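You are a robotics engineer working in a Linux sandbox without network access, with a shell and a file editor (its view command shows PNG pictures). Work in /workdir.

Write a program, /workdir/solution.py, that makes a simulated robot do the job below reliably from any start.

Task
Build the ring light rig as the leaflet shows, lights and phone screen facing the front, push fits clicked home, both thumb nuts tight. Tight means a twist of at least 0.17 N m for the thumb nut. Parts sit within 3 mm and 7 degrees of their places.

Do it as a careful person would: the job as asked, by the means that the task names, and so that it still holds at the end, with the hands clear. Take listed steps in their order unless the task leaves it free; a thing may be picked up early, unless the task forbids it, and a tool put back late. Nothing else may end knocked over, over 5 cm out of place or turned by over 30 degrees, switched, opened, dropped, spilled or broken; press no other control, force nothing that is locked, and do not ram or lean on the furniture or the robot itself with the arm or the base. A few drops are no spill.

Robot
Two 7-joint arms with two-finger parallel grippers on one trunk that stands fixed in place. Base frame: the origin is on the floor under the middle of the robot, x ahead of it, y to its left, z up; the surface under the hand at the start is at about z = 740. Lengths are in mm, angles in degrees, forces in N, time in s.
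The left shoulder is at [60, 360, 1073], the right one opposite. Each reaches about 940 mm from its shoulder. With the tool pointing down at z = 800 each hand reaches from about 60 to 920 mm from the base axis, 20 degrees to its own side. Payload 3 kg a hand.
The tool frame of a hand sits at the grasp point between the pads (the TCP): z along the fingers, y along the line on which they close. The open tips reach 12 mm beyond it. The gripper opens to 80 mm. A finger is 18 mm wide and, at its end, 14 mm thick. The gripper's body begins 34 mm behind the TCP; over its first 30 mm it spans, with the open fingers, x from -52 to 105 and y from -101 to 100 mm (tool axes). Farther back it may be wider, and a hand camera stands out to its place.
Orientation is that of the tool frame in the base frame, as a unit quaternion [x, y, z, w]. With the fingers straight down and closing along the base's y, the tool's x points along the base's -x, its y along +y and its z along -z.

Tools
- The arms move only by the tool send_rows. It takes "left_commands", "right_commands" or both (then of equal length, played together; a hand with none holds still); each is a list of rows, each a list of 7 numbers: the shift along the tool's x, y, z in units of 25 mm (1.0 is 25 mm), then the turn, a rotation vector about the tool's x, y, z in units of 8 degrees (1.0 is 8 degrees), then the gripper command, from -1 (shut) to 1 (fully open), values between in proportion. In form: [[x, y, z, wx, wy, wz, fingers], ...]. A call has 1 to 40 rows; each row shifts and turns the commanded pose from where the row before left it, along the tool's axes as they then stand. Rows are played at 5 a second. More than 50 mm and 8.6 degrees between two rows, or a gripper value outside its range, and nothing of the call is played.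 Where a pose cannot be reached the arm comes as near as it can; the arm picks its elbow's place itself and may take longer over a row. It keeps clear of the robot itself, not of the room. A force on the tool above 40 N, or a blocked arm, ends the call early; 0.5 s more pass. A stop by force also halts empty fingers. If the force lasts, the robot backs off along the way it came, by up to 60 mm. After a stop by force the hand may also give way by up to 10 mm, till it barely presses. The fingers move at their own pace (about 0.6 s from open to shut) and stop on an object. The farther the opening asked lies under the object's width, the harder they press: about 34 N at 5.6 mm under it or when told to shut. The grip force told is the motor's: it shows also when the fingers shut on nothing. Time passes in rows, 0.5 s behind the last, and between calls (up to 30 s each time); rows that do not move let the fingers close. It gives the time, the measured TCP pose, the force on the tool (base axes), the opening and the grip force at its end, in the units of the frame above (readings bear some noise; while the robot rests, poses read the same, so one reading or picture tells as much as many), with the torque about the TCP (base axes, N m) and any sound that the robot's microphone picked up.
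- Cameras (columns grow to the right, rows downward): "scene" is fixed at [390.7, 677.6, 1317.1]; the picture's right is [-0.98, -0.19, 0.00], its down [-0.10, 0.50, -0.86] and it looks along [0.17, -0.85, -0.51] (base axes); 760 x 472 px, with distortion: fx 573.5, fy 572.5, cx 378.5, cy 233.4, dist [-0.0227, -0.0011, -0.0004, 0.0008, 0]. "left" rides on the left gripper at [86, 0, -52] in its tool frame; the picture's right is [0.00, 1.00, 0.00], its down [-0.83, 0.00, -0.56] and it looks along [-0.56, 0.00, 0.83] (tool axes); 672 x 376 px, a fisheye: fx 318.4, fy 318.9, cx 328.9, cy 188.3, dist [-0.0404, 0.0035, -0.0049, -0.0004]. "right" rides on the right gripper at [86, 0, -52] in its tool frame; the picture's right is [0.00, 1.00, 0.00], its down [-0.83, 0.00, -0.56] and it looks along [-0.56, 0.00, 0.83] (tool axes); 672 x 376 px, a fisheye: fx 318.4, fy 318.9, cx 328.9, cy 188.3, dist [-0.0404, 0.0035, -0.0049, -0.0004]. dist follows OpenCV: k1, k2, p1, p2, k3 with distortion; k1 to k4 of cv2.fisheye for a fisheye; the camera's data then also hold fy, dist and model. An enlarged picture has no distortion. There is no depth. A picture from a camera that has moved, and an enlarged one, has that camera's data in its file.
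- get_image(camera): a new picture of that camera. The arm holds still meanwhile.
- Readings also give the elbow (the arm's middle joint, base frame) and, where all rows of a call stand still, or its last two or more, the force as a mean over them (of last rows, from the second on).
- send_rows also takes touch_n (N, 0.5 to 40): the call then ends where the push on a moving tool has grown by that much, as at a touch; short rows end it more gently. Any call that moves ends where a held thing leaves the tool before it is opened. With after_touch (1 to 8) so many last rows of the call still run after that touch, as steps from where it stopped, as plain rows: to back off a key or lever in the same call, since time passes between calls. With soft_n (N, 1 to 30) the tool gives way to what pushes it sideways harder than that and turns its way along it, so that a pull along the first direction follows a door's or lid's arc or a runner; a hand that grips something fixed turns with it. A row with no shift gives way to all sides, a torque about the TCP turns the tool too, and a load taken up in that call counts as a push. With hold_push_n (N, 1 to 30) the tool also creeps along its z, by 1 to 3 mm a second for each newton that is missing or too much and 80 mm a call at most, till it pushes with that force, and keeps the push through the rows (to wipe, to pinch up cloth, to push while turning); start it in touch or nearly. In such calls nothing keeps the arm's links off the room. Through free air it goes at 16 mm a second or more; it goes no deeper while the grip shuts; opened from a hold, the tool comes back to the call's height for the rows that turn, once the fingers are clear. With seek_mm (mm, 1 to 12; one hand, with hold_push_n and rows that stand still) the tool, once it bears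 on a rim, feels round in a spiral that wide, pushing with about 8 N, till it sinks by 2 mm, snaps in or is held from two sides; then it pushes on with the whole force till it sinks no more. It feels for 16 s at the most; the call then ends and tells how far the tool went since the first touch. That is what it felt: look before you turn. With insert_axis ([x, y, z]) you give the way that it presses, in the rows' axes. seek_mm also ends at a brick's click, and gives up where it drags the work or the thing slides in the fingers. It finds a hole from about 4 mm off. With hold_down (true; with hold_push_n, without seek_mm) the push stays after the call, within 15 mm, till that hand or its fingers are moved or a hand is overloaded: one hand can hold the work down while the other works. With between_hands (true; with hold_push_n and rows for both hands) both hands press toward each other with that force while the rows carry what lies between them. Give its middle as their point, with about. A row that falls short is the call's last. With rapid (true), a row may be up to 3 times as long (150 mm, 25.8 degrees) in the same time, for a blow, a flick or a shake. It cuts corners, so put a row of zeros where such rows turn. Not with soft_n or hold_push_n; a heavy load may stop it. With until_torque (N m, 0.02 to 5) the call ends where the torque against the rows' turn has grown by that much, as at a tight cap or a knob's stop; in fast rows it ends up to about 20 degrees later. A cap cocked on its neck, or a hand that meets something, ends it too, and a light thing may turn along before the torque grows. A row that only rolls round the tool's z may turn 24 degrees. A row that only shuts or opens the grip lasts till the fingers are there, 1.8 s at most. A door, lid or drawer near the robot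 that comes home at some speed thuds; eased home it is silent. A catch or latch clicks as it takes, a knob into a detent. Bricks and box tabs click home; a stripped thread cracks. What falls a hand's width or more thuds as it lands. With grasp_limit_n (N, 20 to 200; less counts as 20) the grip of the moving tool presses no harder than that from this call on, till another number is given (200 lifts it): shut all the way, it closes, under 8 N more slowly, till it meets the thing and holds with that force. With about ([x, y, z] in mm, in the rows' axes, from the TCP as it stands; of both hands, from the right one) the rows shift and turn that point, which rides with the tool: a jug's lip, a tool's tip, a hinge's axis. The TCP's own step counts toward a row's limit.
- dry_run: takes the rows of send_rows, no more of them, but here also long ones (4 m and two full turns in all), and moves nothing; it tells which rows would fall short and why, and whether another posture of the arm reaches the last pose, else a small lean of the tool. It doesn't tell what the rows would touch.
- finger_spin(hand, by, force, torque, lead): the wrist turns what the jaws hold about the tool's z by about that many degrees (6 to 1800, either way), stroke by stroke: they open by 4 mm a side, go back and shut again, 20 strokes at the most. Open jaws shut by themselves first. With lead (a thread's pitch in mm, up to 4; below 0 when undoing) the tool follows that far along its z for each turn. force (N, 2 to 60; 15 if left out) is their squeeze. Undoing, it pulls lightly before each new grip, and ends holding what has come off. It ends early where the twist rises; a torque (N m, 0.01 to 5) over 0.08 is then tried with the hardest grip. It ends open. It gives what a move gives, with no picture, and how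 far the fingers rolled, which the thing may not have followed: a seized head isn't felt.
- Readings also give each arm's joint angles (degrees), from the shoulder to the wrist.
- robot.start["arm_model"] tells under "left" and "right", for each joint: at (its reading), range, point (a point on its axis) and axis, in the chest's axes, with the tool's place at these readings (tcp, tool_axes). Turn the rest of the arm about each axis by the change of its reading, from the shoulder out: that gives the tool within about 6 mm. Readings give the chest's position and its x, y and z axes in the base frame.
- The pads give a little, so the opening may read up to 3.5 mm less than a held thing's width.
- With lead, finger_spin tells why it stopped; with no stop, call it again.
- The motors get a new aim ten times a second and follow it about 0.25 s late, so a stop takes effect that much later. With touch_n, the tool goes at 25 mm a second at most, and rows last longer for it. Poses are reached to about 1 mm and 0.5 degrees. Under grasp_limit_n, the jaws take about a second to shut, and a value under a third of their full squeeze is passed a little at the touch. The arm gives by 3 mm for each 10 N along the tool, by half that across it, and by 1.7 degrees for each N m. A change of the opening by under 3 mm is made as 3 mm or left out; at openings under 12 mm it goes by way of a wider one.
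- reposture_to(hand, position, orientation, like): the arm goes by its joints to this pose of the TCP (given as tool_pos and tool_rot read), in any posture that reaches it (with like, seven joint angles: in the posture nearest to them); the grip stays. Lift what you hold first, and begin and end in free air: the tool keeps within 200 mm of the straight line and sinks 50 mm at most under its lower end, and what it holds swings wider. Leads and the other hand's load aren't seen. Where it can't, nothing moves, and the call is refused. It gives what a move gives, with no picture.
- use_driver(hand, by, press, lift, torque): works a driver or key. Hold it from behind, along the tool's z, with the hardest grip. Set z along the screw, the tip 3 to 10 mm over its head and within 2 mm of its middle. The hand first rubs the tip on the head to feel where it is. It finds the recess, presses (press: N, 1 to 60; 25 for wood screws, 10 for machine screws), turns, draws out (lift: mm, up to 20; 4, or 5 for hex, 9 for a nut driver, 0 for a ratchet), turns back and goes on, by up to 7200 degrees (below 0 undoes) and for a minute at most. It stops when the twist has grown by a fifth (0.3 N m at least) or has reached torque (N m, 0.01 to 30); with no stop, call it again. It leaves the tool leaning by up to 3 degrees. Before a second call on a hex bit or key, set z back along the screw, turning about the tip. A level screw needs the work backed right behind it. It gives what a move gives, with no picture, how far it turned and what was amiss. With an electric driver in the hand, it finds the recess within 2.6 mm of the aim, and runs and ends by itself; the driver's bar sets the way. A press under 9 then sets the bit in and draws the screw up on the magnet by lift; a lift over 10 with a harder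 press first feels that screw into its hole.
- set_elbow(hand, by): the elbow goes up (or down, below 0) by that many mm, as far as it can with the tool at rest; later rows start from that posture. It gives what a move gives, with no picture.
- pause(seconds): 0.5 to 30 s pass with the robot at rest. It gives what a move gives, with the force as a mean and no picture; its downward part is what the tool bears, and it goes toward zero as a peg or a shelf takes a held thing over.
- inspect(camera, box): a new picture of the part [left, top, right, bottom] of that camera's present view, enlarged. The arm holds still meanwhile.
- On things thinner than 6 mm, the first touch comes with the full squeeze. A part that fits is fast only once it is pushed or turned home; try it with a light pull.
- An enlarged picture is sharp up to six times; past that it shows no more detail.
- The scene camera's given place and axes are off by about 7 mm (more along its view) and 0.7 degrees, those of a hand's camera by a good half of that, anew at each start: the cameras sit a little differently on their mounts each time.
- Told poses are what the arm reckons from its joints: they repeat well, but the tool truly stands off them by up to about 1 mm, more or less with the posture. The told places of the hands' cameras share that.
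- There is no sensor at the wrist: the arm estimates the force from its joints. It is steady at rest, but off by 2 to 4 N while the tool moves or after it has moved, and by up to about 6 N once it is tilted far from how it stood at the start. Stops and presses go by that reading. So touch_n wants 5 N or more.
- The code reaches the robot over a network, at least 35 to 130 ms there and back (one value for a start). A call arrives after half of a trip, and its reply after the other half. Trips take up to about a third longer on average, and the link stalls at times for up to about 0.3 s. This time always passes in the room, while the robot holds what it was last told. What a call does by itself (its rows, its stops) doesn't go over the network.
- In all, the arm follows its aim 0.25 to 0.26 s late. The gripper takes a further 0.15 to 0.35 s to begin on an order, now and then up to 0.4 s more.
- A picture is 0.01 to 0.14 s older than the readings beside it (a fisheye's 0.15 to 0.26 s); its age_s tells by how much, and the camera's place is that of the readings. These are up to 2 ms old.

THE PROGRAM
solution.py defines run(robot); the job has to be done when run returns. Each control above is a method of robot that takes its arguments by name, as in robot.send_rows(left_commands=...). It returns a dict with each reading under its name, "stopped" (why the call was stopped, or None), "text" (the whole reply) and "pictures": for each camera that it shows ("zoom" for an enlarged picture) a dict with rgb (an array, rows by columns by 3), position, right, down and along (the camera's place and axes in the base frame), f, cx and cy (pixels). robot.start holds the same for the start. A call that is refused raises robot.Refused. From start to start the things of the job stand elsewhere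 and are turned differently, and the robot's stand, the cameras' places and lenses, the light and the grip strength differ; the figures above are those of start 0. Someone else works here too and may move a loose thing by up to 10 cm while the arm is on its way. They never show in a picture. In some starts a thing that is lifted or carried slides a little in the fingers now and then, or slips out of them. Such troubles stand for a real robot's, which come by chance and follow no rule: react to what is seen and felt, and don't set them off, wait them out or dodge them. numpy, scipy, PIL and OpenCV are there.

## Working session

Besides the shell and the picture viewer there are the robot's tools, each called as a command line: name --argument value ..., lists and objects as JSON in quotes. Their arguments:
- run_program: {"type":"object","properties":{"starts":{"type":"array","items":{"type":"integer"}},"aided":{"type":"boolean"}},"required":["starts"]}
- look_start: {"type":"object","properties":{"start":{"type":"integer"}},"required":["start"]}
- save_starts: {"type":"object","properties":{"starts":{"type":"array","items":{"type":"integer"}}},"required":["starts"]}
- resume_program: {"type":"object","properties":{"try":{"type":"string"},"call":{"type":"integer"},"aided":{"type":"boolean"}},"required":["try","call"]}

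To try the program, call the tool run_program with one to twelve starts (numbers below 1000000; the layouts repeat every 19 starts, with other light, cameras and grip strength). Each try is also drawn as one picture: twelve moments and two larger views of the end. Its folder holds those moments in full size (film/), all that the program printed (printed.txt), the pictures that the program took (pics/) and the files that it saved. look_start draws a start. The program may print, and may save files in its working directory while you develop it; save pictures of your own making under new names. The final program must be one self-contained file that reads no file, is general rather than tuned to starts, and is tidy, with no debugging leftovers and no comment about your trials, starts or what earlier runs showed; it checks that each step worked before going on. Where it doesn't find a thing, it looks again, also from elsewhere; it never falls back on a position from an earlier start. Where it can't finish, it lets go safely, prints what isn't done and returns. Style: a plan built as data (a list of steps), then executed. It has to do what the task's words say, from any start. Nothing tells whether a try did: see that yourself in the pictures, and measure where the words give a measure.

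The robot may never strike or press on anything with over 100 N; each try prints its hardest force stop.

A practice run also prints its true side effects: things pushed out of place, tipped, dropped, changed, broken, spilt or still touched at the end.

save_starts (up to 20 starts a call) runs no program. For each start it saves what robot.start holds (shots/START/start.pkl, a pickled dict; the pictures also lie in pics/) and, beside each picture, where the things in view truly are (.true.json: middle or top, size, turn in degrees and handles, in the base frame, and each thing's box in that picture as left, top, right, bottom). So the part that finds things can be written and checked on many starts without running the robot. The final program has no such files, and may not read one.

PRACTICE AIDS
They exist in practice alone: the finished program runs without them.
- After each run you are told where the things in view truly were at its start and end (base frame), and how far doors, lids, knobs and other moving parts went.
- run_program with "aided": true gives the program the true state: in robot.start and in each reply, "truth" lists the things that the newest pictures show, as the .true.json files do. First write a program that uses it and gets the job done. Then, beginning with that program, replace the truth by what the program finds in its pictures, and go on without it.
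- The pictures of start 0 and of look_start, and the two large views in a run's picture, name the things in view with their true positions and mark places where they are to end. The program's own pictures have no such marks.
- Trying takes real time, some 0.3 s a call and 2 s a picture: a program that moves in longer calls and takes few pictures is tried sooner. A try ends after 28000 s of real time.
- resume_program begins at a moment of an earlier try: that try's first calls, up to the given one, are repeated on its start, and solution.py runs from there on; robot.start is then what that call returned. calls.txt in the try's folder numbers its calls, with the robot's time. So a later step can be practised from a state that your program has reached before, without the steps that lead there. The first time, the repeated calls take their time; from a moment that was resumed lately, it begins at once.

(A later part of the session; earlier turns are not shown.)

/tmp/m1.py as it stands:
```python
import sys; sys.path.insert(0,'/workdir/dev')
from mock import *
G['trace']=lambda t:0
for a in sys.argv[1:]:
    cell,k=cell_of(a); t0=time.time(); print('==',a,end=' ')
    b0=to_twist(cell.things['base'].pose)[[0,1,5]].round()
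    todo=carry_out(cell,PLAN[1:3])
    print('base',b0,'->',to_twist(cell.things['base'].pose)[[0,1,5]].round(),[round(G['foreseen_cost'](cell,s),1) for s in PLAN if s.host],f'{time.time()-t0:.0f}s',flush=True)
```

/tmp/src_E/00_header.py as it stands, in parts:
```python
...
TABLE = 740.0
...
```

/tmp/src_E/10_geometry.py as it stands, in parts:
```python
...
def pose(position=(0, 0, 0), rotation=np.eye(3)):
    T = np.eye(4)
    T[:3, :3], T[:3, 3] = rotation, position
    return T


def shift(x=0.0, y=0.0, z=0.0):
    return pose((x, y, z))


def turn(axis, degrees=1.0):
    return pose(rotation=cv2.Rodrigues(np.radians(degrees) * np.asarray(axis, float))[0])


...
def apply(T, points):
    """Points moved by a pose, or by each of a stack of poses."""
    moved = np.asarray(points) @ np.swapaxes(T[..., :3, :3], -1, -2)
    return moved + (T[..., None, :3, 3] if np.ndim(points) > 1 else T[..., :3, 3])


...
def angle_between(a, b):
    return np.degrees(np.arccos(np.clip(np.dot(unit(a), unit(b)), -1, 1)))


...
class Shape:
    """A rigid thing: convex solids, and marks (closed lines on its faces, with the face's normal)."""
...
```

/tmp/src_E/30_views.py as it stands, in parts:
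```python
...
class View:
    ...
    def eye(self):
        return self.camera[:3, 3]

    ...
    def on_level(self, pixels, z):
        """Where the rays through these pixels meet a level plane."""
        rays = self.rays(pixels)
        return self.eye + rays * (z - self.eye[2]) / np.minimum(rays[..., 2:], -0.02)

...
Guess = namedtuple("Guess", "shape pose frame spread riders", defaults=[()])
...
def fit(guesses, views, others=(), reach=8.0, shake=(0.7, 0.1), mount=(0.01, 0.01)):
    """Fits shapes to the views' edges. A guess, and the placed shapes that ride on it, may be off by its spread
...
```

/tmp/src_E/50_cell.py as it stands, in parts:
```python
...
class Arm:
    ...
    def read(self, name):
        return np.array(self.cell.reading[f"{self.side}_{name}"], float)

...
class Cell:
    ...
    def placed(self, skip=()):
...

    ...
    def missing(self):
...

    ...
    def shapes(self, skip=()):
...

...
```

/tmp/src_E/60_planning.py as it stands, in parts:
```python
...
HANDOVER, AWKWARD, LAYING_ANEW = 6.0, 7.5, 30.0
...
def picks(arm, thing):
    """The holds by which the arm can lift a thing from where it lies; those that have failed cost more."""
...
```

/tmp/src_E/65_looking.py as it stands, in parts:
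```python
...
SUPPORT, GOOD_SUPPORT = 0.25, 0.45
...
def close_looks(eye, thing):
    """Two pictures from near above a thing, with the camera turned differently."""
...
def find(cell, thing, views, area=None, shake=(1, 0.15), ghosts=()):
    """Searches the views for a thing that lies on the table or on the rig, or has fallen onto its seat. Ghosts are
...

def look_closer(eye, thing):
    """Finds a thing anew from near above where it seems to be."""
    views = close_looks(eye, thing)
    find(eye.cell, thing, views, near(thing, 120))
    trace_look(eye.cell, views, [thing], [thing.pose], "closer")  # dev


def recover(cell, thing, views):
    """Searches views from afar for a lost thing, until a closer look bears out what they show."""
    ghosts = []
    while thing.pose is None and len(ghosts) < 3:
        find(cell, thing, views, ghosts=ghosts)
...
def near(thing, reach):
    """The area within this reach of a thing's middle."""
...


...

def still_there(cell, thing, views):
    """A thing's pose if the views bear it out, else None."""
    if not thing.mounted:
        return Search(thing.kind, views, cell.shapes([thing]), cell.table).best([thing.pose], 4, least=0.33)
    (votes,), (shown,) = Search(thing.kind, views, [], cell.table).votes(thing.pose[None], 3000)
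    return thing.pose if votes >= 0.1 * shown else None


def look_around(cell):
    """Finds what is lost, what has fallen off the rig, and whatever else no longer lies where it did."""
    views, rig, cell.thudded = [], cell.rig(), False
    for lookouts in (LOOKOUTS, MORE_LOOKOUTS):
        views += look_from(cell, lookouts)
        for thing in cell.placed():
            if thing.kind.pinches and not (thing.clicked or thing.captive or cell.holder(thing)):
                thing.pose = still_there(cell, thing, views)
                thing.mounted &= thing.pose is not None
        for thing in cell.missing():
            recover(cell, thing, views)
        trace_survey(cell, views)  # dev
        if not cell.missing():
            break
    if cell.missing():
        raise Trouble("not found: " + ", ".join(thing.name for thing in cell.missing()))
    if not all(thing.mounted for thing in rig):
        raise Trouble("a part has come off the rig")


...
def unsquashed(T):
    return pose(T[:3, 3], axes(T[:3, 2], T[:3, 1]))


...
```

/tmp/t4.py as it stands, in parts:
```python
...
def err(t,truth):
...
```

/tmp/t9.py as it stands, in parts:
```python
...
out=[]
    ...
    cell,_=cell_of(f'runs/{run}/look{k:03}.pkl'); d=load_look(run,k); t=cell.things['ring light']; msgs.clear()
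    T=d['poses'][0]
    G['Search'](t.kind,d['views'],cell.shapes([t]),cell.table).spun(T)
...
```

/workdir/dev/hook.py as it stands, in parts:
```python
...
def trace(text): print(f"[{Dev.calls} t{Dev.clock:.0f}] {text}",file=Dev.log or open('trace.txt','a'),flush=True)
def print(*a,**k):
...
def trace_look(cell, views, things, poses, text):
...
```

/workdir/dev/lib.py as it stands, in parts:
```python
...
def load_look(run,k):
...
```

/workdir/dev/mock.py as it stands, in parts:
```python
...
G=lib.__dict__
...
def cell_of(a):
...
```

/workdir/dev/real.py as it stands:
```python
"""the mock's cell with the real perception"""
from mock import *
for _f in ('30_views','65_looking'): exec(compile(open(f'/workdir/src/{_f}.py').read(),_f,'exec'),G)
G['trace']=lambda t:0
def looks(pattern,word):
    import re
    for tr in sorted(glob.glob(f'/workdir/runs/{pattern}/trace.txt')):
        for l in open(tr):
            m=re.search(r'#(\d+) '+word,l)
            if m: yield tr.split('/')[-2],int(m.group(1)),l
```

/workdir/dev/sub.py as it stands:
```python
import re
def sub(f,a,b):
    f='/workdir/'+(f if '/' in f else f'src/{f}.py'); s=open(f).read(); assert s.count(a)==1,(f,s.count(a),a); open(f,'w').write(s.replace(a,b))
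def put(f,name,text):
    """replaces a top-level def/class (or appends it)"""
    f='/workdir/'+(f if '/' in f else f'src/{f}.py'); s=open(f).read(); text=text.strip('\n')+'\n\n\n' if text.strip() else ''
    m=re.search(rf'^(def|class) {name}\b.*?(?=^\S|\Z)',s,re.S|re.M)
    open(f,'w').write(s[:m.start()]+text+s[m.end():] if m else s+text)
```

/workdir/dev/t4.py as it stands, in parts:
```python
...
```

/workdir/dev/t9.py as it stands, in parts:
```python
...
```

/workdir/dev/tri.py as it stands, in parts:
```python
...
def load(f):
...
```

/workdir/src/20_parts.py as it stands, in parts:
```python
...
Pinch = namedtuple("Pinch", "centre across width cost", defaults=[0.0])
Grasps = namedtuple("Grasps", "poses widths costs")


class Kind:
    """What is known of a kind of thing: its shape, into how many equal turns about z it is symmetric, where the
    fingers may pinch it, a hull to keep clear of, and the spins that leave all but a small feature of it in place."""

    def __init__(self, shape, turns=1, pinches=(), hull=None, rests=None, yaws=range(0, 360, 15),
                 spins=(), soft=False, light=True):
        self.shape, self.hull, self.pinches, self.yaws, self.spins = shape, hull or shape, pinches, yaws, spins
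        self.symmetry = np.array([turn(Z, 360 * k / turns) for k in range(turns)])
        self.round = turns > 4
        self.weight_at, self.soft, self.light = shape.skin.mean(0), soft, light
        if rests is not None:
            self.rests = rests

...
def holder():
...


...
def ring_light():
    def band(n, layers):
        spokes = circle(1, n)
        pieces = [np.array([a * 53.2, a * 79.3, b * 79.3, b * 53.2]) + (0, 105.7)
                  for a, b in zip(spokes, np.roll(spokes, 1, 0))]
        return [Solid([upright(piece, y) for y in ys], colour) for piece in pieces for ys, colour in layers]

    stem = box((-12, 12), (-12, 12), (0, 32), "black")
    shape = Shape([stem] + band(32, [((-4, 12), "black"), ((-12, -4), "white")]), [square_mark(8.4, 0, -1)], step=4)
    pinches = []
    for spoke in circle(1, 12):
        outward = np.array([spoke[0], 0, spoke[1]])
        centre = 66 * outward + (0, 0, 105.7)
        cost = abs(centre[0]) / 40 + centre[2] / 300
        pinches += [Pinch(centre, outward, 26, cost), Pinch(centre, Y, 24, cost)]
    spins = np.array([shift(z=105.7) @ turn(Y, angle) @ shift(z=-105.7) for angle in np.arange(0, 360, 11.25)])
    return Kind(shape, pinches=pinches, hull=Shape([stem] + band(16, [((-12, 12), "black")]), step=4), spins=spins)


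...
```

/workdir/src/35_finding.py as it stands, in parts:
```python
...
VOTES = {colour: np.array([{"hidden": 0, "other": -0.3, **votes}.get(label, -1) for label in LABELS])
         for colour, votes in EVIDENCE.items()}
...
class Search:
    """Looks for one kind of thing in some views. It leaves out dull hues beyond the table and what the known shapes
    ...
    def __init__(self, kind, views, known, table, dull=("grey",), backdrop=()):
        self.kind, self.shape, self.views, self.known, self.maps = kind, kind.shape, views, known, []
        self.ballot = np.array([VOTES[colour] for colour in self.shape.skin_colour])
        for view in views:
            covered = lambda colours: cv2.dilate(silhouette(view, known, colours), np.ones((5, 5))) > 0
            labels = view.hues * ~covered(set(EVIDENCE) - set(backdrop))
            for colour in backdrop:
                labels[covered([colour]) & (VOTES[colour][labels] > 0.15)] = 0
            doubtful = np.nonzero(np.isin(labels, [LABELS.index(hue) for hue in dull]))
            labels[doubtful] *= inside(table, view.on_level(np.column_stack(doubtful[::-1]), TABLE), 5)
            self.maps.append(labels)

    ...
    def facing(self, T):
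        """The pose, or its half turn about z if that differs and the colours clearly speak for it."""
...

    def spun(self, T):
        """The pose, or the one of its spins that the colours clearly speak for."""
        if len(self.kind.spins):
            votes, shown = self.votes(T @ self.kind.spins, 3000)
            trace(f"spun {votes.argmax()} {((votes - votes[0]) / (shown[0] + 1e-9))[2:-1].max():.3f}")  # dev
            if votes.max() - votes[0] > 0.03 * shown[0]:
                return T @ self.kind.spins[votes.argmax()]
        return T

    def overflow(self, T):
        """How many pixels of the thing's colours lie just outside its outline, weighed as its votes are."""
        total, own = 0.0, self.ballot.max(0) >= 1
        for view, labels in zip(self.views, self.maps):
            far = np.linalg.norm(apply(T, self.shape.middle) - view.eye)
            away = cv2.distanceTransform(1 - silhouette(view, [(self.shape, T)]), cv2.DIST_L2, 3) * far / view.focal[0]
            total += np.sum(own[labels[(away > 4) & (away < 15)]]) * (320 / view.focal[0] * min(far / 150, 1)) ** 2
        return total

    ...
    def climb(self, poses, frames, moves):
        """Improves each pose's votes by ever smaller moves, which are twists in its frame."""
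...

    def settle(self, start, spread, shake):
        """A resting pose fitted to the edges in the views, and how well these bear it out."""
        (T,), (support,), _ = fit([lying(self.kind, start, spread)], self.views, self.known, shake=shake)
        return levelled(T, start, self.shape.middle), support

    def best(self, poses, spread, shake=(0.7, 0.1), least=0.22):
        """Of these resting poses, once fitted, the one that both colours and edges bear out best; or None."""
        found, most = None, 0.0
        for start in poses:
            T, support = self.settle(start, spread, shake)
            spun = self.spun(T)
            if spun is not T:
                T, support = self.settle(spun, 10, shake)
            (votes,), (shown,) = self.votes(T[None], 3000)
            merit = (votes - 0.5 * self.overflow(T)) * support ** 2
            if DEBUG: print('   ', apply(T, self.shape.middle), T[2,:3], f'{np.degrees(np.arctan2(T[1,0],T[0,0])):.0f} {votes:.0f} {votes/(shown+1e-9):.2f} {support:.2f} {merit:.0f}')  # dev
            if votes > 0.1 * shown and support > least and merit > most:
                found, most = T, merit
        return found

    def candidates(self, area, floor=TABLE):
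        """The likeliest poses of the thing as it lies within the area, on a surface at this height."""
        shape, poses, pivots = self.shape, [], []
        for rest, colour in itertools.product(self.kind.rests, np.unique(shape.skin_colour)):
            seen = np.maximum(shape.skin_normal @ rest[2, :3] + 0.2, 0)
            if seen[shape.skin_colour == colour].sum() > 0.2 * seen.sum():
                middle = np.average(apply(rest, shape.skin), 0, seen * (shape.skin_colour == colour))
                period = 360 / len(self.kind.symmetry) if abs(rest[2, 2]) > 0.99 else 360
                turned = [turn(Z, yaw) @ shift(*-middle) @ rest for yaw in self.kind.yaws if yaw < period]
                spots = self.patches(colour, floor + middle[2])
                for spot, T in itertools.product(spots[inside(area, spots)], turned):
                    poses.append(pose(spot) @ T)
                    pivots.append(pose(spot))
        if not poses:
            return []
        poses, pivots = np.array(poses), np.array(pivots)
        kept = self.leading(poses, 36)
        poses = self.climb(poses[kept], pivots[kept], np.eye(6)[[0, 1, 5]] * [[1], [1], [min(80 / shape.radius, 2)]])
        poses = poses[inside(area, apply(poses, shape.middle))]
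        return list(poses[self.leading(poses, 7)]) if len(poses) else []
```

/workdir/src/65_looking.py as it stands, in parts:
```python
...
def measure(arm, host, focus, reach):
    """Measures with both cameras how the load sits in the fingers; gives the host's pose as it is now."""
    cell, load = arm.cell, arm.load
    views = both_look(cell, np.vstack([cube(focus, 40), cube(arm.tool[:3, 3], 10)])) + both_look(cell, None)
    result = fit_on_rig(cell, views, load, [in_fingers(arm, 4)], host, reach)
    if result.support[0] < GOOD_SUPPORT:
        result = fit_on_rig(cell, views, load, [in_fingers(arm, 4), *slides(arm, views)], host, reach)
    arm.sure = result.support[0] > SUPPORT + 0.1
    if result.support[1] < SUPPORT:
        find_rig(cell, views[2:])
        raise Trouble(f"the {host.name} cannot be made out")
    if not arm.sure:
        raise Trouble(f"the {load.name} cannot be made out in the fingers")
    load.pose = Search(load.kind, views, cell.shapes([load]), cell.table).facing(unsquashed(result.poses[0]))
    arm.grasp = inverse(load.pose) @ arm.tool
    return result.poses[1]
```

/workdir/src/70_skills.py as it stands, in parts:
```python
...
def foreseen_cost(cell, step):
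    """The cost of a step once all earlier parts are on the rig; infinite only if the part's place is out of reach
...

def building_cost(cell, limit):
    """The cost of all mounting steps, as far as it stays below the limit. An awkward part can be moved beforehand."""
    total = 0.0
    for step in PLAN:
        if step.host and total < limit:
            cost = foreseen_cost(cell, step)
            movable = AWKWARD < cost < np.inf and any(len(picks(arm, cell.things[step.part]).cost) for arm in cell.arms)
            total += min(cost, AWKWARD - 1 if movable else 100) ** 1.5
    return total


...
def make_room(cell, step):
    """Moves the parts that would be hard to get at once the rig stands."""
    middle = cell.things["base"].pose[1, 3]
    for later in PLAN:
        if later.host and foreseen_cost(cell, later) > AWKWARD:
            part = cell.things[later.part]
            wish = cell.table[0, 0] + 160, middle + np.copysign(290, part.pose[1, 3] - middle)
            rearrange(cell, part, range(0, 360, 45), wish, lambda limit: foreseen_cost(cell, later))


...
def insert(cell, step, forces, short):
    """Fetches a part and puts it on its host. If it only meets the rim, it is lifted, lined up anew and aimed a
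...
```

```bash
cd /workdir && cat > /tmp/ed.py <<'E'
from sub import *
sub('20_parts','''    """What is known of a kind of thing: its shape, into how many equal turns about z it is symmetric, where the
    fingers may pinch it, a hull to keep clear of, and the spins that leave all but a small feature of it in place."""
''','''    """What is known of a kind of thing: its shape, into how many equal turns about z it is symmetric,
    where the fingers may pinch it, and a hull to keep clear of. A wheel is round but for one small feature."""
''')
sub('20_parts','''                 spins=(), soft=False, light=True):
        self.shape, self.hull, self.pinches, self.yaws, self.spins = shape, hull or shape, pinches, yaws, spins
''','''                 wheel=None, soft=False, light=True):
        self.shape, self.hull, self.pinches, self.yaws, self.wheel = shape, hull or shape, pinches, yaws, wheel
''')
sub('20_parts','''Grasps = namedtuple("Grasps", "poses widths costs")
''','''Grasps = namedtuple("Grasps", "poses widths costs")
Wheel = namedtuple("Wheel", "rim feature spins")
''')
sub('20_parts','''    spins = np.array([shift(z=105.7) @ turn(Y, angle) @ shift(z=-105.7) for angle in np.arange(0, 360, 11.25)])
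    return Kind(shape, pinches=pinches, hull=Shape([stem] + band(16, [((-12, 12), "black")]), step=4), spins=spins)
''','''    rim = band(16, [((-12, 12), "black")])
    spins = np.array([shift(z=105.7) @ turn(Y, angle) @ shift(z=-105.7) for angle in range(0, 360, 5)])
    return Kind(shape, pinches=pinches, hull=Shape([stem] + rim, step=4),
                wheel=Wheel(Shape(rim, step=8), Kind(Shape([stem], step=4)), spins))
''')
sub('35_finding','''        """The pose, or the one of its spins that the colours clearly speak for."""
        if len(self.kind.spins):
            votes, shown = self.votes(T @ self.kind.spins, 3000)
            trace(f"spun {votes.argmax()} {((votes - votes[0]) / (shown[0] + 1e-9))[2:-1].max():.3f}")  # dev
            if votes.max() - votes[0] > 0.03 * shown[0]:
                return T @ self.kind.spins[votes.argmax()]
        return T
''','''        """The pose; or, if a wheel's feature clearly shows elsewhere on its rim, the pose that is spun there."""
        if self.kind.wheel:
            rim, feature, spins = self.kind.wheel
            votes, shown = Search(feature, self.views, [*self.known, (rim, T)], self.table).votes(T @ spins, 300)
            best = votes.argmax()
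            trace(f"spun {best} {votes[0]:.0f}/{shown[0]:.0f} {votes[best]:.0f}/{shown[best]:.0f}")  # dev
            if votes[best] > max(0.5 * shown[best], 4 * votes[0], 30):
                return T @ spins[best]
        return T
''')
sub('35_finding','''        self.kind, self.shape, self.views, self.known, self.maps = kind, kind.shape, views, known, []
        self.ballot = np.array([VOTES[colour] for colour in self.shape.skin_colour])
''','''        self.kind, self.shape, self.views, self.known, self.table = kind, kind.shape, views, known, table
        self.ballot, self.maps = np.array([VOTES[colour] for colour in self.shape.skin_colour]), []
''')
E
PYTHONPATH=dev python3 /tmp/ed.py; sed -i "s/ring light \\\\\[')/ring light')/" /tmp/t9.py; export OMP_NUM_THREADS=1 OPENBLAS_NUM_THREADS=1; sed -i "s/    T=d\['poses'\]\[0\]/    T=d['poses'][0]\n    if T is None or d['things'][0]!='ring light': continue/" /tmp/t9.py; python3 /tmp/t9.py 2>&1 | tail -8 | cut -c1-4500; cat /tmp/m1.out
```

```text
50 [11] ['61 0/0 1665/4631', '53 -1292/1292 1444/4403', '46 0/0 1735/4814', '43 -1633/1633 1458/4831', '35 -4706/4706 1829/4462', '27 -7550/7550 1657/4639', '65 1219/2919 1832/3154', '0 0/0 0/0', '0 0/0 0/0', '0 0/0 0/0', '0 0/0 0/0', '0 0/0 0/0', '0 0/0 0/0'] 2s
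51 [12] ['47 -2085/2107 1093/4141', '48 -2245/2264 1061/4223', '61 -1136/1640 1262/4193', '53 -2899/2907 1164/4164', '63 -2093/2381 1361/4238', '7 0/0 7/363', '1 -236/3706 677/3903', '0 0/0 0/0', '0 0/0 0/0', '0 0/0 0/0', '0 0/0 0/0', '0 0/0 0/0', '0 0/0 0/0'] 2s
0.18#49L:0 193/948 193/948; 0.18#50H:0 1135/1271 1135/1271; 0.18#51H:1 423/588 428/788; 0.18#52S:1 0/0 32/32; 0.21#46L:0 252/957 252/957; 0.21#47H:0 864/1067 864/1067; 0.21#48H:1 377/377 394/521; 0.21#49S:41 0/0 203/499; 0.23#55L:71 0/0 4/38; 0.23#56H:1 1392/1392 1510/1510; 0.23#57H:1 1084/1084 1111/1111; 0.23#58H:4 1051/1051 1074/1074; 0.23#59S:45 143/143 1013/1044; 0.27#41L:0 256/947 256/947; 0.27#42H:0 1377/1377 1377/1377; 0.27#43H:2 1170/1213 1300/1300; 0.27#44S:3 62/62 171/217; 0.30#40L:0 143/1103 143/1103; 0.30#41H:0 1369/1703 1369/1703; 0.30#42H:0 1042/1135 1042/1135; 0.30#43H:0 772/858 772/858; 0.30#44S:39 26/26 701/701; 1.29#46L:0 237/977 237/977; 1.29#47H:0 1434/1434 1434/1434; 1.29#48H:0 1060/1060 1060/1060; 1.29#49H:71 742/793 843/963; 1.29#50S:30 0/0 474/474; 1.32#42L:0 951/951 951/951; 1.32#43H:0 1103/1282 1103/1282; 1.32#44H:71 498/656 524/524; 1.32#45H:0 495/734 495/734; 1.32#46S:43 0/0 450/471; 1.33#45L:0 265/917 265/917; 1.33#46H:0 1649/1672 1649/1672; 1.33#47H:1 1492/1492 1515/1664; 1.33#48S:3 105/105 210/373; 1.34#49L:0 0/0 0/0; 1.34#50H:0 1470/1601 1470/1601; 1.34#51H:0 922/1026 922/1026; 1.34#52S:21 26/26 422/422; 1.35#42L:0 256/988 256/988; 1.35#43H:1 1757/1789 1766/1766; 1.35#44H:0 1806/1806 1806/1806; 1.35#45S:58 72/112 536/1151; 1.47#45L:0 262/953 262/953; 1.47#46H:71 2165/2165 2826/2826; 1.47#47H:71 1144/1144 1542/1542; 1.47#48S:21 -65/65 669/669; 2.38#46L:0 279/941 279/941; 2.38#47H:0 1115/1322 1115/1322; 2.38#48H:0 595/595 595/595; 2.38#49S:41 0/0 283/608; 2.39#52L:0 209/908 209/908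; 2.39#53H:1 1194/1210 1231/1364; 2.39#54H:3 827/827 948/1109; 2.39#55S:1 91/91 161/161; 2.41#48L:0 623/942 623/942; 2.41#49H:0 990/1329 990/1329; 2.41#50H:0 363/363 363/363; 2.41#51H:45 246/246 295/295; 2.41#52H:0 400/400 400/400; 2.41#53S:41 0/0 103/789; 2.42#50L:0 0/0 0/0; 2.42#51H:1 1301/1301 1328/1401; 2.42#52H:1 1049/1049 1137/1137; 2.42#53S:47 196/196 797/895; 2.43#46L:71 110/1024 131/1093; 2.43#47H:71 3049/3049 3062/3062; 2.43#48H:71 1147/1147 1282/1674; 2.43#49S:55 -64/64 142/258; 2.44#48L:0 276/965 276/965; 2.44#52L:46 -1011/1011 522/1428; 2.44#53H:46 -736/855 333/333; 2.44#54H:46 -938/938 190/190; 2.44#55H:45 -788/788 244/244; 2.44#56H:45 -809/868 238/238; 2.44#57S:44 -119/170 788/917; 2.44#58S:45 -88/291 992/1134; 2.45#42L:0 205/970 205/970; 2.45#43H:0 613/613 613/613; 2.45#44H:0 647/684 647/684; 2.45#45S:41 27/27 43/982; 2.46#42L:0 189/893 189/893; 2.46#43H:0 1562/1779 1562/1779; 2.46#44H:0 754/854 754/854; 2.46#45S:42 28/28 155/155; 2.49#49L:0 326/1005 326/1005; 2.49#50H:0 0/0 0/0; 2.49#51H:0 0/0 0/0; 2.49#52S:37 0/0 1055/1055; 2.50#47L:0 239/952 239/952; 2.50#48H:53 0/0 68/111; 2.50#49H:18 0/0 47/323; 2.50#50H:53 0/0 81/208; 2.50#51S:21 0/0 92/285; 2.55#44L:0 220/934 220/934; 2.55#45H:14 1793/1793 2343/2500; 2.55#46H:16 1300/1300 1792/1892; 2.55#47S:13 0/0 1505/2114
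== runs/032_start40/state1.pkl <first  to 515,15> base [ 674. -246.  179.] -> [ 674. -246.  179.] [np.float64(0.1), np.float64(0.9), np.float64(1.0), np.float64(0.1), np.float64(1.0), np.float64(1.2), np.float64(2.4), np.float64(0.2), np.float64(3.8), np.float64(3.3), np.float64(1.4)] 86s
```

```bash
cd /workdir && cat > /tmp/ed.py <<'E'
from sub import *
import re
s=open('/workdir/src/35_finding.py').read()
a=s.index('    def spun(self, T):'); b=s.index('    def overflow(self, T):')
s=s[:a]+'''    def spun(self, T):
        """For a wheel whose feature is not seen where this pose has it: the pose in which it is, in a list."""
        if not self.kind.wheel:
            return []
        rim, feature, spins = self.kind.wheel
        votes, _ = Search(feature, self.views, [*self.known, (rim, T)], self.table).votes(T @ spins, 300)
        lies_flat = np.allclose((T @ spins)[:, 2], T[2], atol=5)
        trace(f"spun {votes.argmax()} {votes[0]:.0f} {votes.max():.0f} {int(lies_flat)}")  # dev
        doubtful = votes[0] < (0.5 * votes.max() if lies_flat else -100)
        return [T @ spins[votes.argmax()]] if doubtful and votes.max() > 100 else []

'''+s[b:]
a=s.index('        found, most = None, 0.0\n'); b=s.index('            (votes,), (shown,) = self.votes(T[None], 3000)\n            merit')
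s=s[:a]+'''        found, most, fits = None, 0.0, [self.settle(start, spread, shake) for start in poses]
        for T, support in fits + [self.settle(spun, 10, shake) for T, _ in fits for spun in self.spun(T)]:
'''+s[b:]
open('/workdir/src/35_finding.py','w').write(s)
sub('65_looking','''    load.pose = Search(load.kind, views, cell.shapes([load]), cell.table).facing(unsquashed(result.poses[0]))
''','''    search, seen = Search(load.kind, views, cell.shapes([load]), cell.table), unsquashed(result.poses[0])
    load.pose = search.facing(next(iter(search.spun(seen)), seen))
''')
E
PYTHONPATH=dev python3 /tmp/ed.py; cat > /tmp/t9.py <<'E'
import sys; sys.path.insert(0,'/workdir/dev')
from real import *
exec(open('/tmp/t4.py').read().split('# all searches of batch A')[1].split('for run')[0])
msgs=[]; G['trace']=lambda t:msgs.append(t[5:]) if t.startswith('spun') else 0
run='032_start44'
for k in (50,51,52):
    cell,_=cell_of(f'runs/{run}/look{k:03}.pkl'); d=load_look(run,k); t=cell.things[d['things'][0]]; t0=time.time()
    t.pose=load_look(run,k-1)['at'][t.name]; msgs.clear()
    if k==52: t.pose=G['Search'](t.kind,d['views'],cell.shapes([t]),cell.table).best([t.pose],5,(0.5,0.05),0.47)
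    else: G['find'](cell,t,d['views'],G['near'](t,170))
    print(k,err(t,d['truth']),msgs[:7],f'{time.time()-t0:.0f}s')
out=[]; n=0
for run,k,l in looks('03[0-2]*','(locate|fit).*?: ring light'):
    cell,_=cell_of(f'runs/{run}/look{k:03}.pkl'); d=load_look(run,k); t=cell.things['ring light']; msgs.clear()
    T=d['poses'][0]
    if T is None or d['things'][0]!='ring light': continue
    n+=1
    if G['Search'](t.kind,d['views'],cell.shapes([t]),cell.table).spun(T):
        out.append(f"{run[2:3]}.{run[9:]}#{k}{'L' if 'locate' in l else 'H' if cell.holder(t) else 'S'}:{msgs[0]}")
print(n,'; '.join(out))
E
export OMP_NUM_THREADS=1 OPENBLAS_NUM_THREADS=1; python3 /tmp/t9.py 2>&1 | tail -8 | cut -c1-1500; sed 's/np.float64//g; s/[()]//g' /tmp/m1.out
```

```text
50 [1] ['61 0 1665 1', '53 -1292 1444 1', '46 0 1735 1', '43 -1633 1458 1', '35 -4706 1829 1', '27 -7550 1657 1', '65 1219 1832 1'] 2s
51 [0] ['47 -2085 1093 1', '48 -2245 1061 1', '61 -1136 1262 1', '53 -2899 1164 1', '63 -2093 1361 1', '7 0 7 0', '1 -236 677 1'] 2s
52 [1] ['46 -1010 523 1'] 0s
99 2.44#52L:46 -1011 522 1; 2.44#53H:46 -736 333 0; 2.44#54H:46 -938 190 0; 2.44#55H:45 -788 244 0; 2.44#56H:45 -809 238 0; 2.44#57S:44 -119 788 0
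== runs/032_start40/state1.pkl <first  to 515,15> base [ 674. -246.  179.] -> [ 674. -246.  179.] [0.1, 0.9, 1.0, 0.1, 1.0, 1.2, 2.4, 0.2, 3.8, 3.3, 1.4] 86s
== 0 <base to 660,-200> <phone  to 480,-470> base [ 656. -229.  176.] -> [ 660. -200. -120.] [0.0, 1.4, 0.8, 0.0, 1.0, 1.0, 3.9, 3.8, 4.3, 3.8, 0.6] 118s
```

```bash
cd /workdir/runs/032_start44 && python3 -c "
from PIL import Image
ims=[Image.open(f'look0{k}.jpg') for k in (59,62)]
print([i.size for i in ims])
W=max(i.size[0] for i in ims); H=sum(i.size[1] for i in ims)
o=Image.new('RGB',(W,H)); y=0
for i in ims: o.paste(i,(0,y)); y+=i.size[1]
o.save('/tmp/v.png')"; python3 - <<'E'
import pickle,sys
sys.path.insert(0,'/workdir/dev')
from real import *
d=load_look('032_start44',62)
for u in d['truth']:
    if u['name'] in('ring light','phone cradle','pink phone'): print(u)
E
```

```text
[(1344, 1128), (1344, 376)]
{'name': 'pink phone', 'centre': [594.0, -352.0, 823.0], 'size': [70.0, 9.0, 142.0], 'yaw': -94.0, 'tilt': 0, 'foot_top_z': [752.0, 894.0]}
{'name': 'ring light', 'centre': [372.0, -466.0, 766.0], 'size': [157.0, 24.0, 184.0], 'yaw': -156.0, 'tilt': 89, 'foot_top_z': [739.0, 794.0]}
{'name': 'phone cradle', 'centre': [408.0, -418.0, 753.0], 'size': [79.0, 28.0, 54.0], 'yaw': 119.0, 'tilt': 98, 'foot_top_z': [735.0, 771.0]}
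```

View /tmp/v.png

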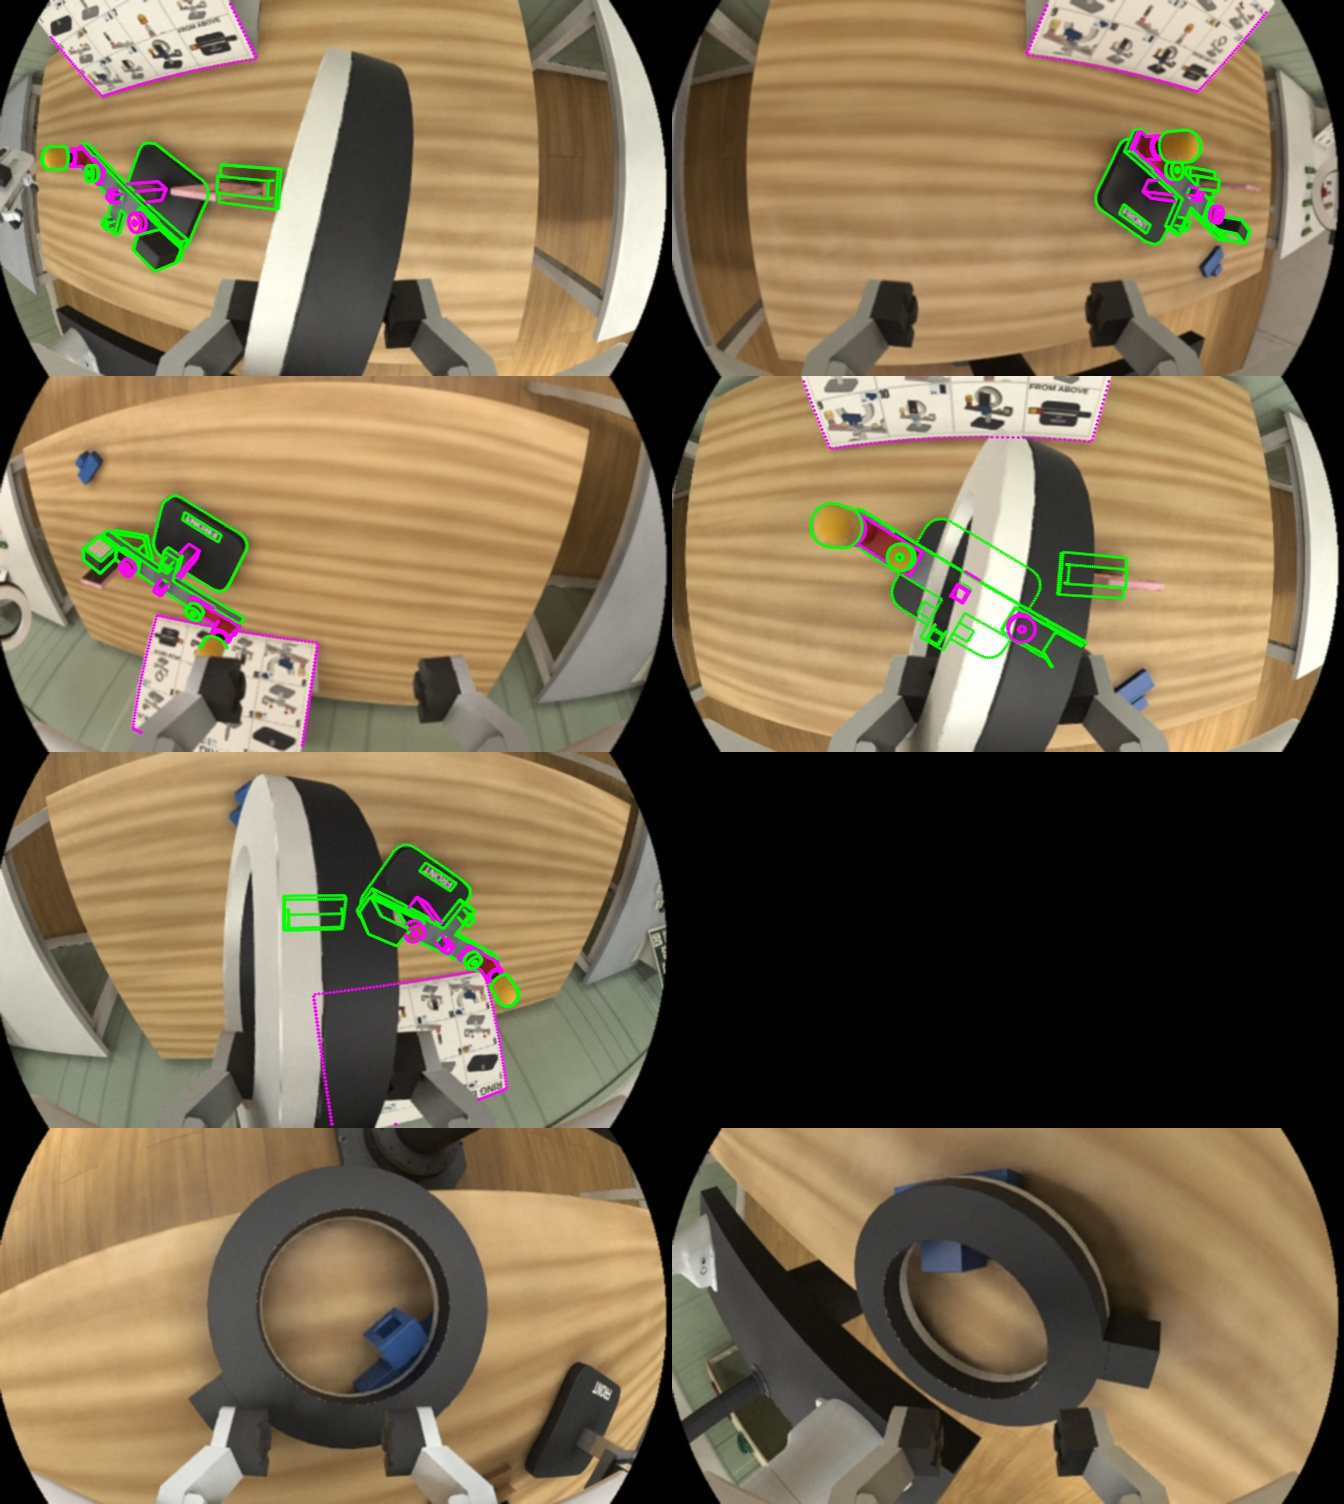

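```bash
cd /workdir && cat > /tmp/ed.py <<'E'
from sub import *
sub('35_finding','''    def candidates(self, area, floor=TABLE):''','''    def tipped(self, poses):
        """These resting poses, tipped and raised as far as the thing is seen to lean on another one."""
        frames = lambda poses: np.array([pose(apply(T, self.shape.middle)) for T in poses])
        poses = self.climb(np.array(poses), frames(poses), np.eye(6)) if poses else []
        fits = [fit([Guess(self.shape, T, frame, np.full(6, 10.0))], self.views, self.known).poses[0]
                for T, frame in zip(poses, frames(poses))]
        return [T for T in fits if -3 < apply(T, self.shape.points)[:, 2].min() - TABLE < 30]

    def candidates(self, area, floor=TABLE):''')
put('src/65_looking.py','look_closer','''
def look_closer(eye, thing):
    """Finds a thing anew from near above where it seems to be; if it does not lie flat, as it leans."""
    cell, area, views = eye.cell, near(thing, 120), close_looks(eye, thing)
    search = Search(thing.kind, views, cell.shapes([thing]), cell.table, ("grey", "black"))
    find(cell, thing, views, area)
    if thing.pose is None or not thing.mounted and search.settle(thing.pose, 5)[1] < GOOD_SUPPORT:
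        leaning = search.best(search.tipped(search.candidates(np.clip(area, *cell.table))), 5, least=GOOD_SUPPORT)
        thing.pose = thing.pose if leaning is None else leaning
    trace_look(cell, views, [thing], [thing.pose], "closer")  # dev
''')
sub('35_finding','def settle(self, start, spread, shake):','def settle(self, start, spread, shake=(0.7, 0.1)):')
put('src/65_looking.py','still_there','''
def still_there(cell, thing, views):
    """A thing's pose if the views bear it out, else None."""
    if not thing.mounted:
        return Search(thing.kind, views, cell.shapes([thing]), cell.table).best([thing.pose], 4, least=0.33)
    (votes,), (shown,) = Search(thing.kind, views, [], cell.table).votes(thing.pose[None], 3000)
    return thing.pose if votes >= 0.1 * shown else None
''')
sub('65_looking','''    """Finds what is lost, what has fallen off the rig, and whatever else no longer lies where it did."""
''','''    """Finds what is lost, what has fallen off the rig, and whatever else no longer lies where it did. A loose thing
    that shows nowhere counts as hidden where it lay, until it is needed."""
''')
sub('65_looking','''        for thing in cell.placed():
            if thing.kind.pinches and not (thing.clicked or thing.captive or cell.holder(thing)):
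                thing.pose = still_there(cell, thing, views)
                thing.mounted &= thing.pose is not None
        for thing in cell.missing():
            recover(cell, thing, views)
''','''        for thing in cell.missing() + cell.placed():
            if thing.kind.pinches and not (thing.clicked or thing.captive or cell.holder(thing)):
                hidden = None if thing.mounted else thing.pose
                thing.pose = None if thing.pose is None else still_there(cell, thing, views)
                thing.mounted &= thing.pose is not None
                recover(cell, thing, views)
                thing.pose = hidden if thing.pose is None else thing.pose
''')
E
PYTHONPATH=dev python3 /tmp/ed.py; cat > /tmp/t10.py <<'E'
import sys; sys.path.insert(0,'/workdir/dev')
from real import *
exec(open('/tmp/t4.py').read().split('# all searches of batch A')[1].split('for run')[0])
G['trace_look']=lambda *a:0
for run,k,l in [x for p in sys.argv[1:] for x in looks(p,'closer')]:
    if run=='032_start44' and k>67: continue
    cell,_=cell_of(f'runs/{run}/look{k:03}.pkl'); d=load_look(run,k); t=cell.things[d['things'][0]]; t0=time.time(); old=err(t,d['truth'])
    v=d['views']; G['close_looks']=lambda e,t:v
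    c=[x.camera for x in v]; A=sum(np.eye(3)-np.outer(x[:3,2],x[:3,2]) for x in c); 
    mid=v[0].on_level(np.array([v[0].centre]),760)[0]
    t.pose=pose(mid-t.kind.shape.middle); t.mounted=False
    G['look_closer'](cell.arms[0],t)
    lean=None if t.pose is None else min(angle_between(t.pose[2,:3],(r@S)[2,:3]) for r in t.kind.rests for S in t.kind.symmetry)
    print(run,k,t.name,old,err(t,d['truth']),t.mounted,lean and round(lean),f'{time.time()-t0:.0f}s',flush=True)
E
export OMP_NUM_THREADS=1 OPENBLAS_NUM_THREADS=1; python3 /tmp/t10.py '029*' '03[0-2]*' 2>&1 | tail -70 | cut -c1-150; sed 's/np.float64//g; s/[()]//g' /tmp/m1.out
```

```text
030_start17 10 cross bar [2] [26] False 0.0 2s
030_start17 25 first thumb nut [2, 145] [2, 145] False 0.0 1s
030_start23 6 base [1] [1] False 0.0 1s
031_start33 23 first thumb nut [180, 1] [180, 1] False 0.0 1s
031_start34 10 cross bar [1] [1] False 0.0 2s
031_start34 22 fill light [0] [0] False 0.0 2s
032_start42 35 microphone [1] [1] False 0.0 2s
032_start42 37 microphone [1] [1] False 0.0 2s
032_start44 51 ring light [24] [0] False 0.0 2s
032_start44 60 phone NONE [149] False 0.0 2s
032_start44 62 ring light NONE [1] False 11 3s
032_start44 63 phone [2] [2] False 0.0 1s
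032_start44 65 ring light NONE [1] False 10 3s
032_start44 67 ring light NONE [1] False 10 3s
032_start49 24 first thumb nut [172, 1] [172, 1] False 0.0 1s
032_start49 32 second thumb nut [1, 356] [1, 356] False 0.0 1s
032_start50 35 microphone [1] [1] False 0.0 1s
== runs/032_start40/state1.pkl <first  to 515,15> base [ 674. -246.  179.] -> [ 674. -246.  179.] [0.1, 0.9, 1.0, 0.1, 1.0, 1.2, 2.4, 0.2, 3.8, 3.3, 1.4] 86s
== 0 <base to 660,-200> <phone  to 480,-470> base [ 656. -229.  176.] -> [ 660. -200. -120.] [0.0, 1.4, 0.8, 0.0, 1.0, 1.0, 3.9, 3.8, 4.3, 3.8, 0.6] 118s
== 1 <base to 730,-220> base [ 706. -244.   64.] -> [ 730. -220. -105.] [0.0, 0.9, 0.7, 0.0, 1.0, 1.0, 2.7, 3.0, 5.1, 4.3, 0.8] 86s
```

```bash
cd /workdir && grep -l "phon at" runs/0[23]*/trace.txt | tr '\n' ' '; for r in $(grep -l "phon at" runs/0[23]*/trace.txt | tail -4); do echo; echo $r; awk '/step 2/{p=1} /step 3/{p=0} p' $r | grep -E "phon at|route|locate" | sed -E 's/ +/ /g' | cut -c1-110 | awk 'NR<3||/route|locate/'; done; cat > /tmp/t11.py <<'E'
import sys; sys.path.insert(0,'/workdir/dev')
from real import *
G['DEBUG']=True
for run,k in (('030_start17',10),('032_start44',60)):
    cell,_=cell_of(f'runs/{run}/look{k:03}.pkl'); d=load_look(run,k); t=cell.things[d['things'][0]]; v=d['views']
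    mid=v[0].on_level(np.array([v[0].centre]),760)[0]; print(mid,[u for u in d['truth'] if u['name'].endswith(t.name)])
    t.pose=pose(mid-t.kind.shape.middle); G['find'](cell,t,v,G['near'](t,120))
E
python3 /tmp/t11.py | cut -c1-200; ps aux | grep -c m1.py;  sed 's/np.float64//g; s/[()]//g' /tmp/m1.out | tail -n +4
```

```text
runs/027_start10/trace.txt runs/029_start19/trace.txt runs/029_start22/trace.txt runs/031_start29/trace.txt runs/032_start38/trace.txt runs/032_start41/trace.txt 
runs/029_start22/trace.txt
[46 t136] phon at [ 664. -400.] 21: 8.4
[46 t136] phon at [ 600. -515.] -159: 7.3
[46 t136] route right 0.1 grasp [0. 3. 7.] [ 0. -1. 0.3] w28
[51 t159] #5 locate: phone cradle [ 673.6 -424.4 752.8] vs truth [ 0.6 -0.4 -0.2] (z [735.0, 771.0] yaw 21.0 t
[61 t175] #6 locate: phone cradle [ 580.1 -495.9 752.8] vs truth [ 0.1 -0.9 -0.2] (z [735.0, 771.0] yaw 66.0 t

runs/031_start29/trace.txt
[46 t130] phon at [ 597. -444.] 100: 30.0
[46 t130] phon at [ 605. -470.] -170: 8.5
[46 t130] route right 1.2 grasp [ 0. -3. 7.] [ 0. 1. -0.] w28
[51 t150] #5 locate: phone cradle [ 624. -439. 752.8] vs truth [-1. 0. -0.2] (z [735.0, 771.0] yaw 99.0 tilt 9
[63 t171] #6 locate: phone cradle [ 617.6 -462.4 752.8] vs truth [-0.4 -0.4 -0.2] (z [735.0, 771.0] yaw -36.0 

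runs/032_start38/trace.txt
[47 t137] phon at [ 612. -401.] 110: 30.0
[47 t137] phon at [ 570. -485.] -160: 7.0
[47 t137] route right 0.2 grasp [0. 3. 7.] [ 0. -1. 0.] w28
[51 t156] #5 locate: phone cradle [ 637.9 -389.6 752.8] vs truth [-0.1 0.4 -0.2] (z [735.0, 771.0] yaw 110.0 t
[62 t175] #6 locate: phone cradle [ 549.7 -465.9 752.8] vs truth [-0.3 -0.9 -0.2] (z [735.0, 771.0] yaw 20.0 t

runs/032_start41/trace.txt
[46 t132] phon at [ 664. -399.] 21: 30.0
[46 t132] phon at [ 595. -505.] -114: 7.4
[46 t132] route right 0.1 grasp [0. 3. 7.] [ 0. -1. 0.3] w28
[51 t155] #5 locate: phone cradle [ 673.1 -423.6 752.8] vs truth [ 0.1 0.4 -0.2] (z [735.0, 771.0] yaw 21.0 ti
[60 t170] #6 locate: phone cradle [ 573.3 -500.1 752.8] vs truth [ 0.3 0.9 -0.2] (z [735.0, 771.0] yaw 67.0 ti
[701.19 265.64 760.  ] [{'name': 'cross bar', 'centre': [705.0, 266.0, 756.0], 'size': [290.0, 84.0, 31.0], 'yaw': 147.0, 'tilt': 0, 'foot_top_z': [740.0, 771.0]}]
    [682.37 278.41 755.5 ] [0. 0. 1.] 147 33150 0.73 0.27 2310
    [731.61 245.72 769.76] [ 0.   -0.7  -0.71] -32 32132 0.75 0.19 1192
    [678.91 279.68 769.76] [ 0.   -0.7  -0.71] -33 32896 0.77 0.22 1573
    [693.09 274.42 755.11] [ 0.    0.02 -1.  ] -32 31566 0.63 0.20 1197
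    [714.74 259.7  755.11] [ 0.    0.02 -1.  ] -31 32739 0.65 0.16 806
    [688.42 217.26 755.5 ] [0. 0. 1.] -33 30226 0.67 0.27 2226
    [727.13 249.27 755.5 ] [0. 0. 1.] 147 32316 0.70 0.26 2092
    [567.3  -10.57 865.5 ] [0. 0. 1.] -118 -559 -0.98 0.25 -36
    [562.61 -11.54 869.5 ] [0. 0. 1.] -121 -268 -0.77 0.23 -14
    [562.46  -8.91 873.5 ] [0. 0. 1.] -121 -235 -0.81 0.21 -10
    [562.3  -14.55 877.5 ] [0. 0. 1.] -123 -80 -0.63 0.21 -3
    [562.45  -8.29 881.5 ] [0. 0. 1.] -121 -76 -0.54 0.29 -6
    [563.56  -7.94 885.5 ] [0. 0. 1.] -120 -38 -0.65 0.28 -3
    [562.78 -10.84 889.5 ] [0. 0. 1.] -120 0 0.00 0.00 -0
    [562.78 -10.84 893.5 ] [0. 0. 1.] -120 0 0.00 0.00 -0
    [562.78 -10.84 897.5 ] [0. 0. 1.] -120 0 0.00 0.00 -0
[ 582.61 -308.89  760.  ] [{'name': 'pink phone', 'centre': [597.0, -354.0, 823.0], 'size': [70.0, 9.0, 142.0], 'yaw': -95.0, 'tilt': 5, 'foot_top_z': [752.0, 894.0]}, {'name': 'microphone', 'centre':
    [ 596.84 -370.53  823.  ] [0. 0. 1.] 80 -170 -0.12 0.11 -16
    [ 595.93 -359.38  823.  ] [0. 0. 1.] 80 -241 -0.19 0.11 -16
    [ 597.53 -369.56  823.  ] [0. 0. 1.] 94 1 0.00 0.22 -45
    [ 582.49 -347.76  823.  ] [0. 0. 1.] 94 178 0.16 0.12 -10
    [ 597.92 -370.35  823.  ] [0. 0. 1.] 93 -43 -0.09 0.18 -32
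    [ 580.31 -362.18  823.  ] [0. 0. 1.] -72 -384 -0.45 0.09 -11
    [ 572.75 -351.75  823.  ] [0. 0. 1.] -37 -277 -0.05 0.10 -17
    [ 586.89 -206.99  764.45] [0. 1. 0.] 175 3111 0.82 0.25 154
    [ 587.23 -211.46  764.45] [0. 1. 0.] 174 3279 0.79 0.25 149
    [ 585.46 -211.96  764.45] [0. 1. 0.] 172 3262 0.80 0.13 41
    [ 587.21 -211.02  764.45] [0. 1. 0.] 174 3231 0.78 0.19 86
    [ 597.11 -217.21  764.45] [0. 1. 0.] -31 3186 0.88 0.29 198
    [ 569.81 -212.71  764.45] [0. 1. 0.] -170 3062 0.67 0.14 42
    [ 593.52 -216.96  764.45] [0. 1. 0.] 155 3271 0.85 0.13 42
2
```

```bash
cd /workdir && cat > /tmp/ed.py <<'E'
from sub import *
sub('70_skills','''def building_cost(cell, limit):''','''def movable(cell, part):
    """Whether a part lies on the table itself, and a hand can get at it."""
    lowest = apply(part.pose, part.kind.shape.points)[:, 2].min()
    return lowest < TABLE + 5 and any(len(picks(arm, part).cost) for arm in cell.arms)


def building_cost(cell, limit):''')
sub('70_skills','''            movable = AWKWARD < cost < np.inf and any(len(picks(arm, cell.things[step.part]).cost) for arm in cell.arms)
            total += min(cost, AWKWARD - 1 if movable else 100) ** 1.5
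''','''            avoidable = AWKWARD < cost < np.inf and movable(cell, cell.things[step.part])
            total += min(cost, AWKWARD - 1 if avoidable else 100) ** 1.5
''')
sub('70_skills','''        if later.host and foreseen_cost(cell, later) > AWKWARD:
''','''        if later.host and foreseen_cost(cell, later) > AWKWARD and movable(cell, cell.things[later.part]):
''')
E
PYTHONPATH=dev python3 /tmp/ed.py; ps aux | grep m1.py | grep -v grep | cut -c1-150; cat /tmp/m1.out | tail -3 | cut -c1-100; for k in $(seq 0 18); do for r in $(ls -d runs/03[0-2]_start* runs/029_start*); do n=${r##*start}; if [ $((n%19)) = $k ] && [ -f $r/state1.pkl ]; then echo -n "$r/state1.pkl "; break; fi; done; done > /tmp/layouts.txt; cat /tmp/layouts.txt
```

```text
== runs/032_start40/state1.pkl <first  to 515,15> base [ 674. -246.  179.] -> [ 674. -246.  179.] [n
== 0 <base to 660,-200> <phone  to 480,-470> base [ 656. -229.  176.] -> [ 660. -200. -120.] [np.flo
== 1 <base to 730,-220> base [ 706. -244.   64.] -> [ 730. -220. -105.] [np.float64(0.0), np.float64
runs/029_start19/state1.pkl runs/029_start20/state1.pkl runs/029_start21/state1.pkl runs/029_start22/state1.pkl runs/030_start23/state1.pkl runs/029_start24/state1.pkl runs/029_start6/state1.pkl runs/029_start26/state1.pkl runs/030_start27/state1.pkl runs/029_start28/state1.pkl runs/031_start29/state1.pkl runs/029_start30/state1.pkl runs/029_start31/state1.pkl runs/031_start32/state1.pkl runs/031_start33/state1.pkl runs/031_start34/state1.pkl runs/031_start35/state1.pkl runs/029_start17/state1.pkl runs/029_start18/state1.pkl 
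```

```bash
cd /workdir && pkill -f m1.py; export OMP_NUM_THREADS=1 OPENBLAS_NUM_THREADS=1; sed -i 's/\[round(G/[round(float(G/; s/(cell,s),1)/(cell,s)),1)/' /tmp/m1.py; L=($(cat /tmp/layouts.txt)); python3 /tmp/m1.py ${L[@]:0:10} > /tmp/m1a.out 2>&1 & python3 /tmp/m1.py ${L[@]:10} > /tmp/m1b.out 2>&1; wait; cat /tmp/m1a.out /tmp/m1b.out | sed 's#runs/...##; s#/state1.pkl##; s/ \+/ /g'
```

```text
Still running in the background as job /tmp/bash_jobs.1000/33b4423055fb (pid 14001).
```

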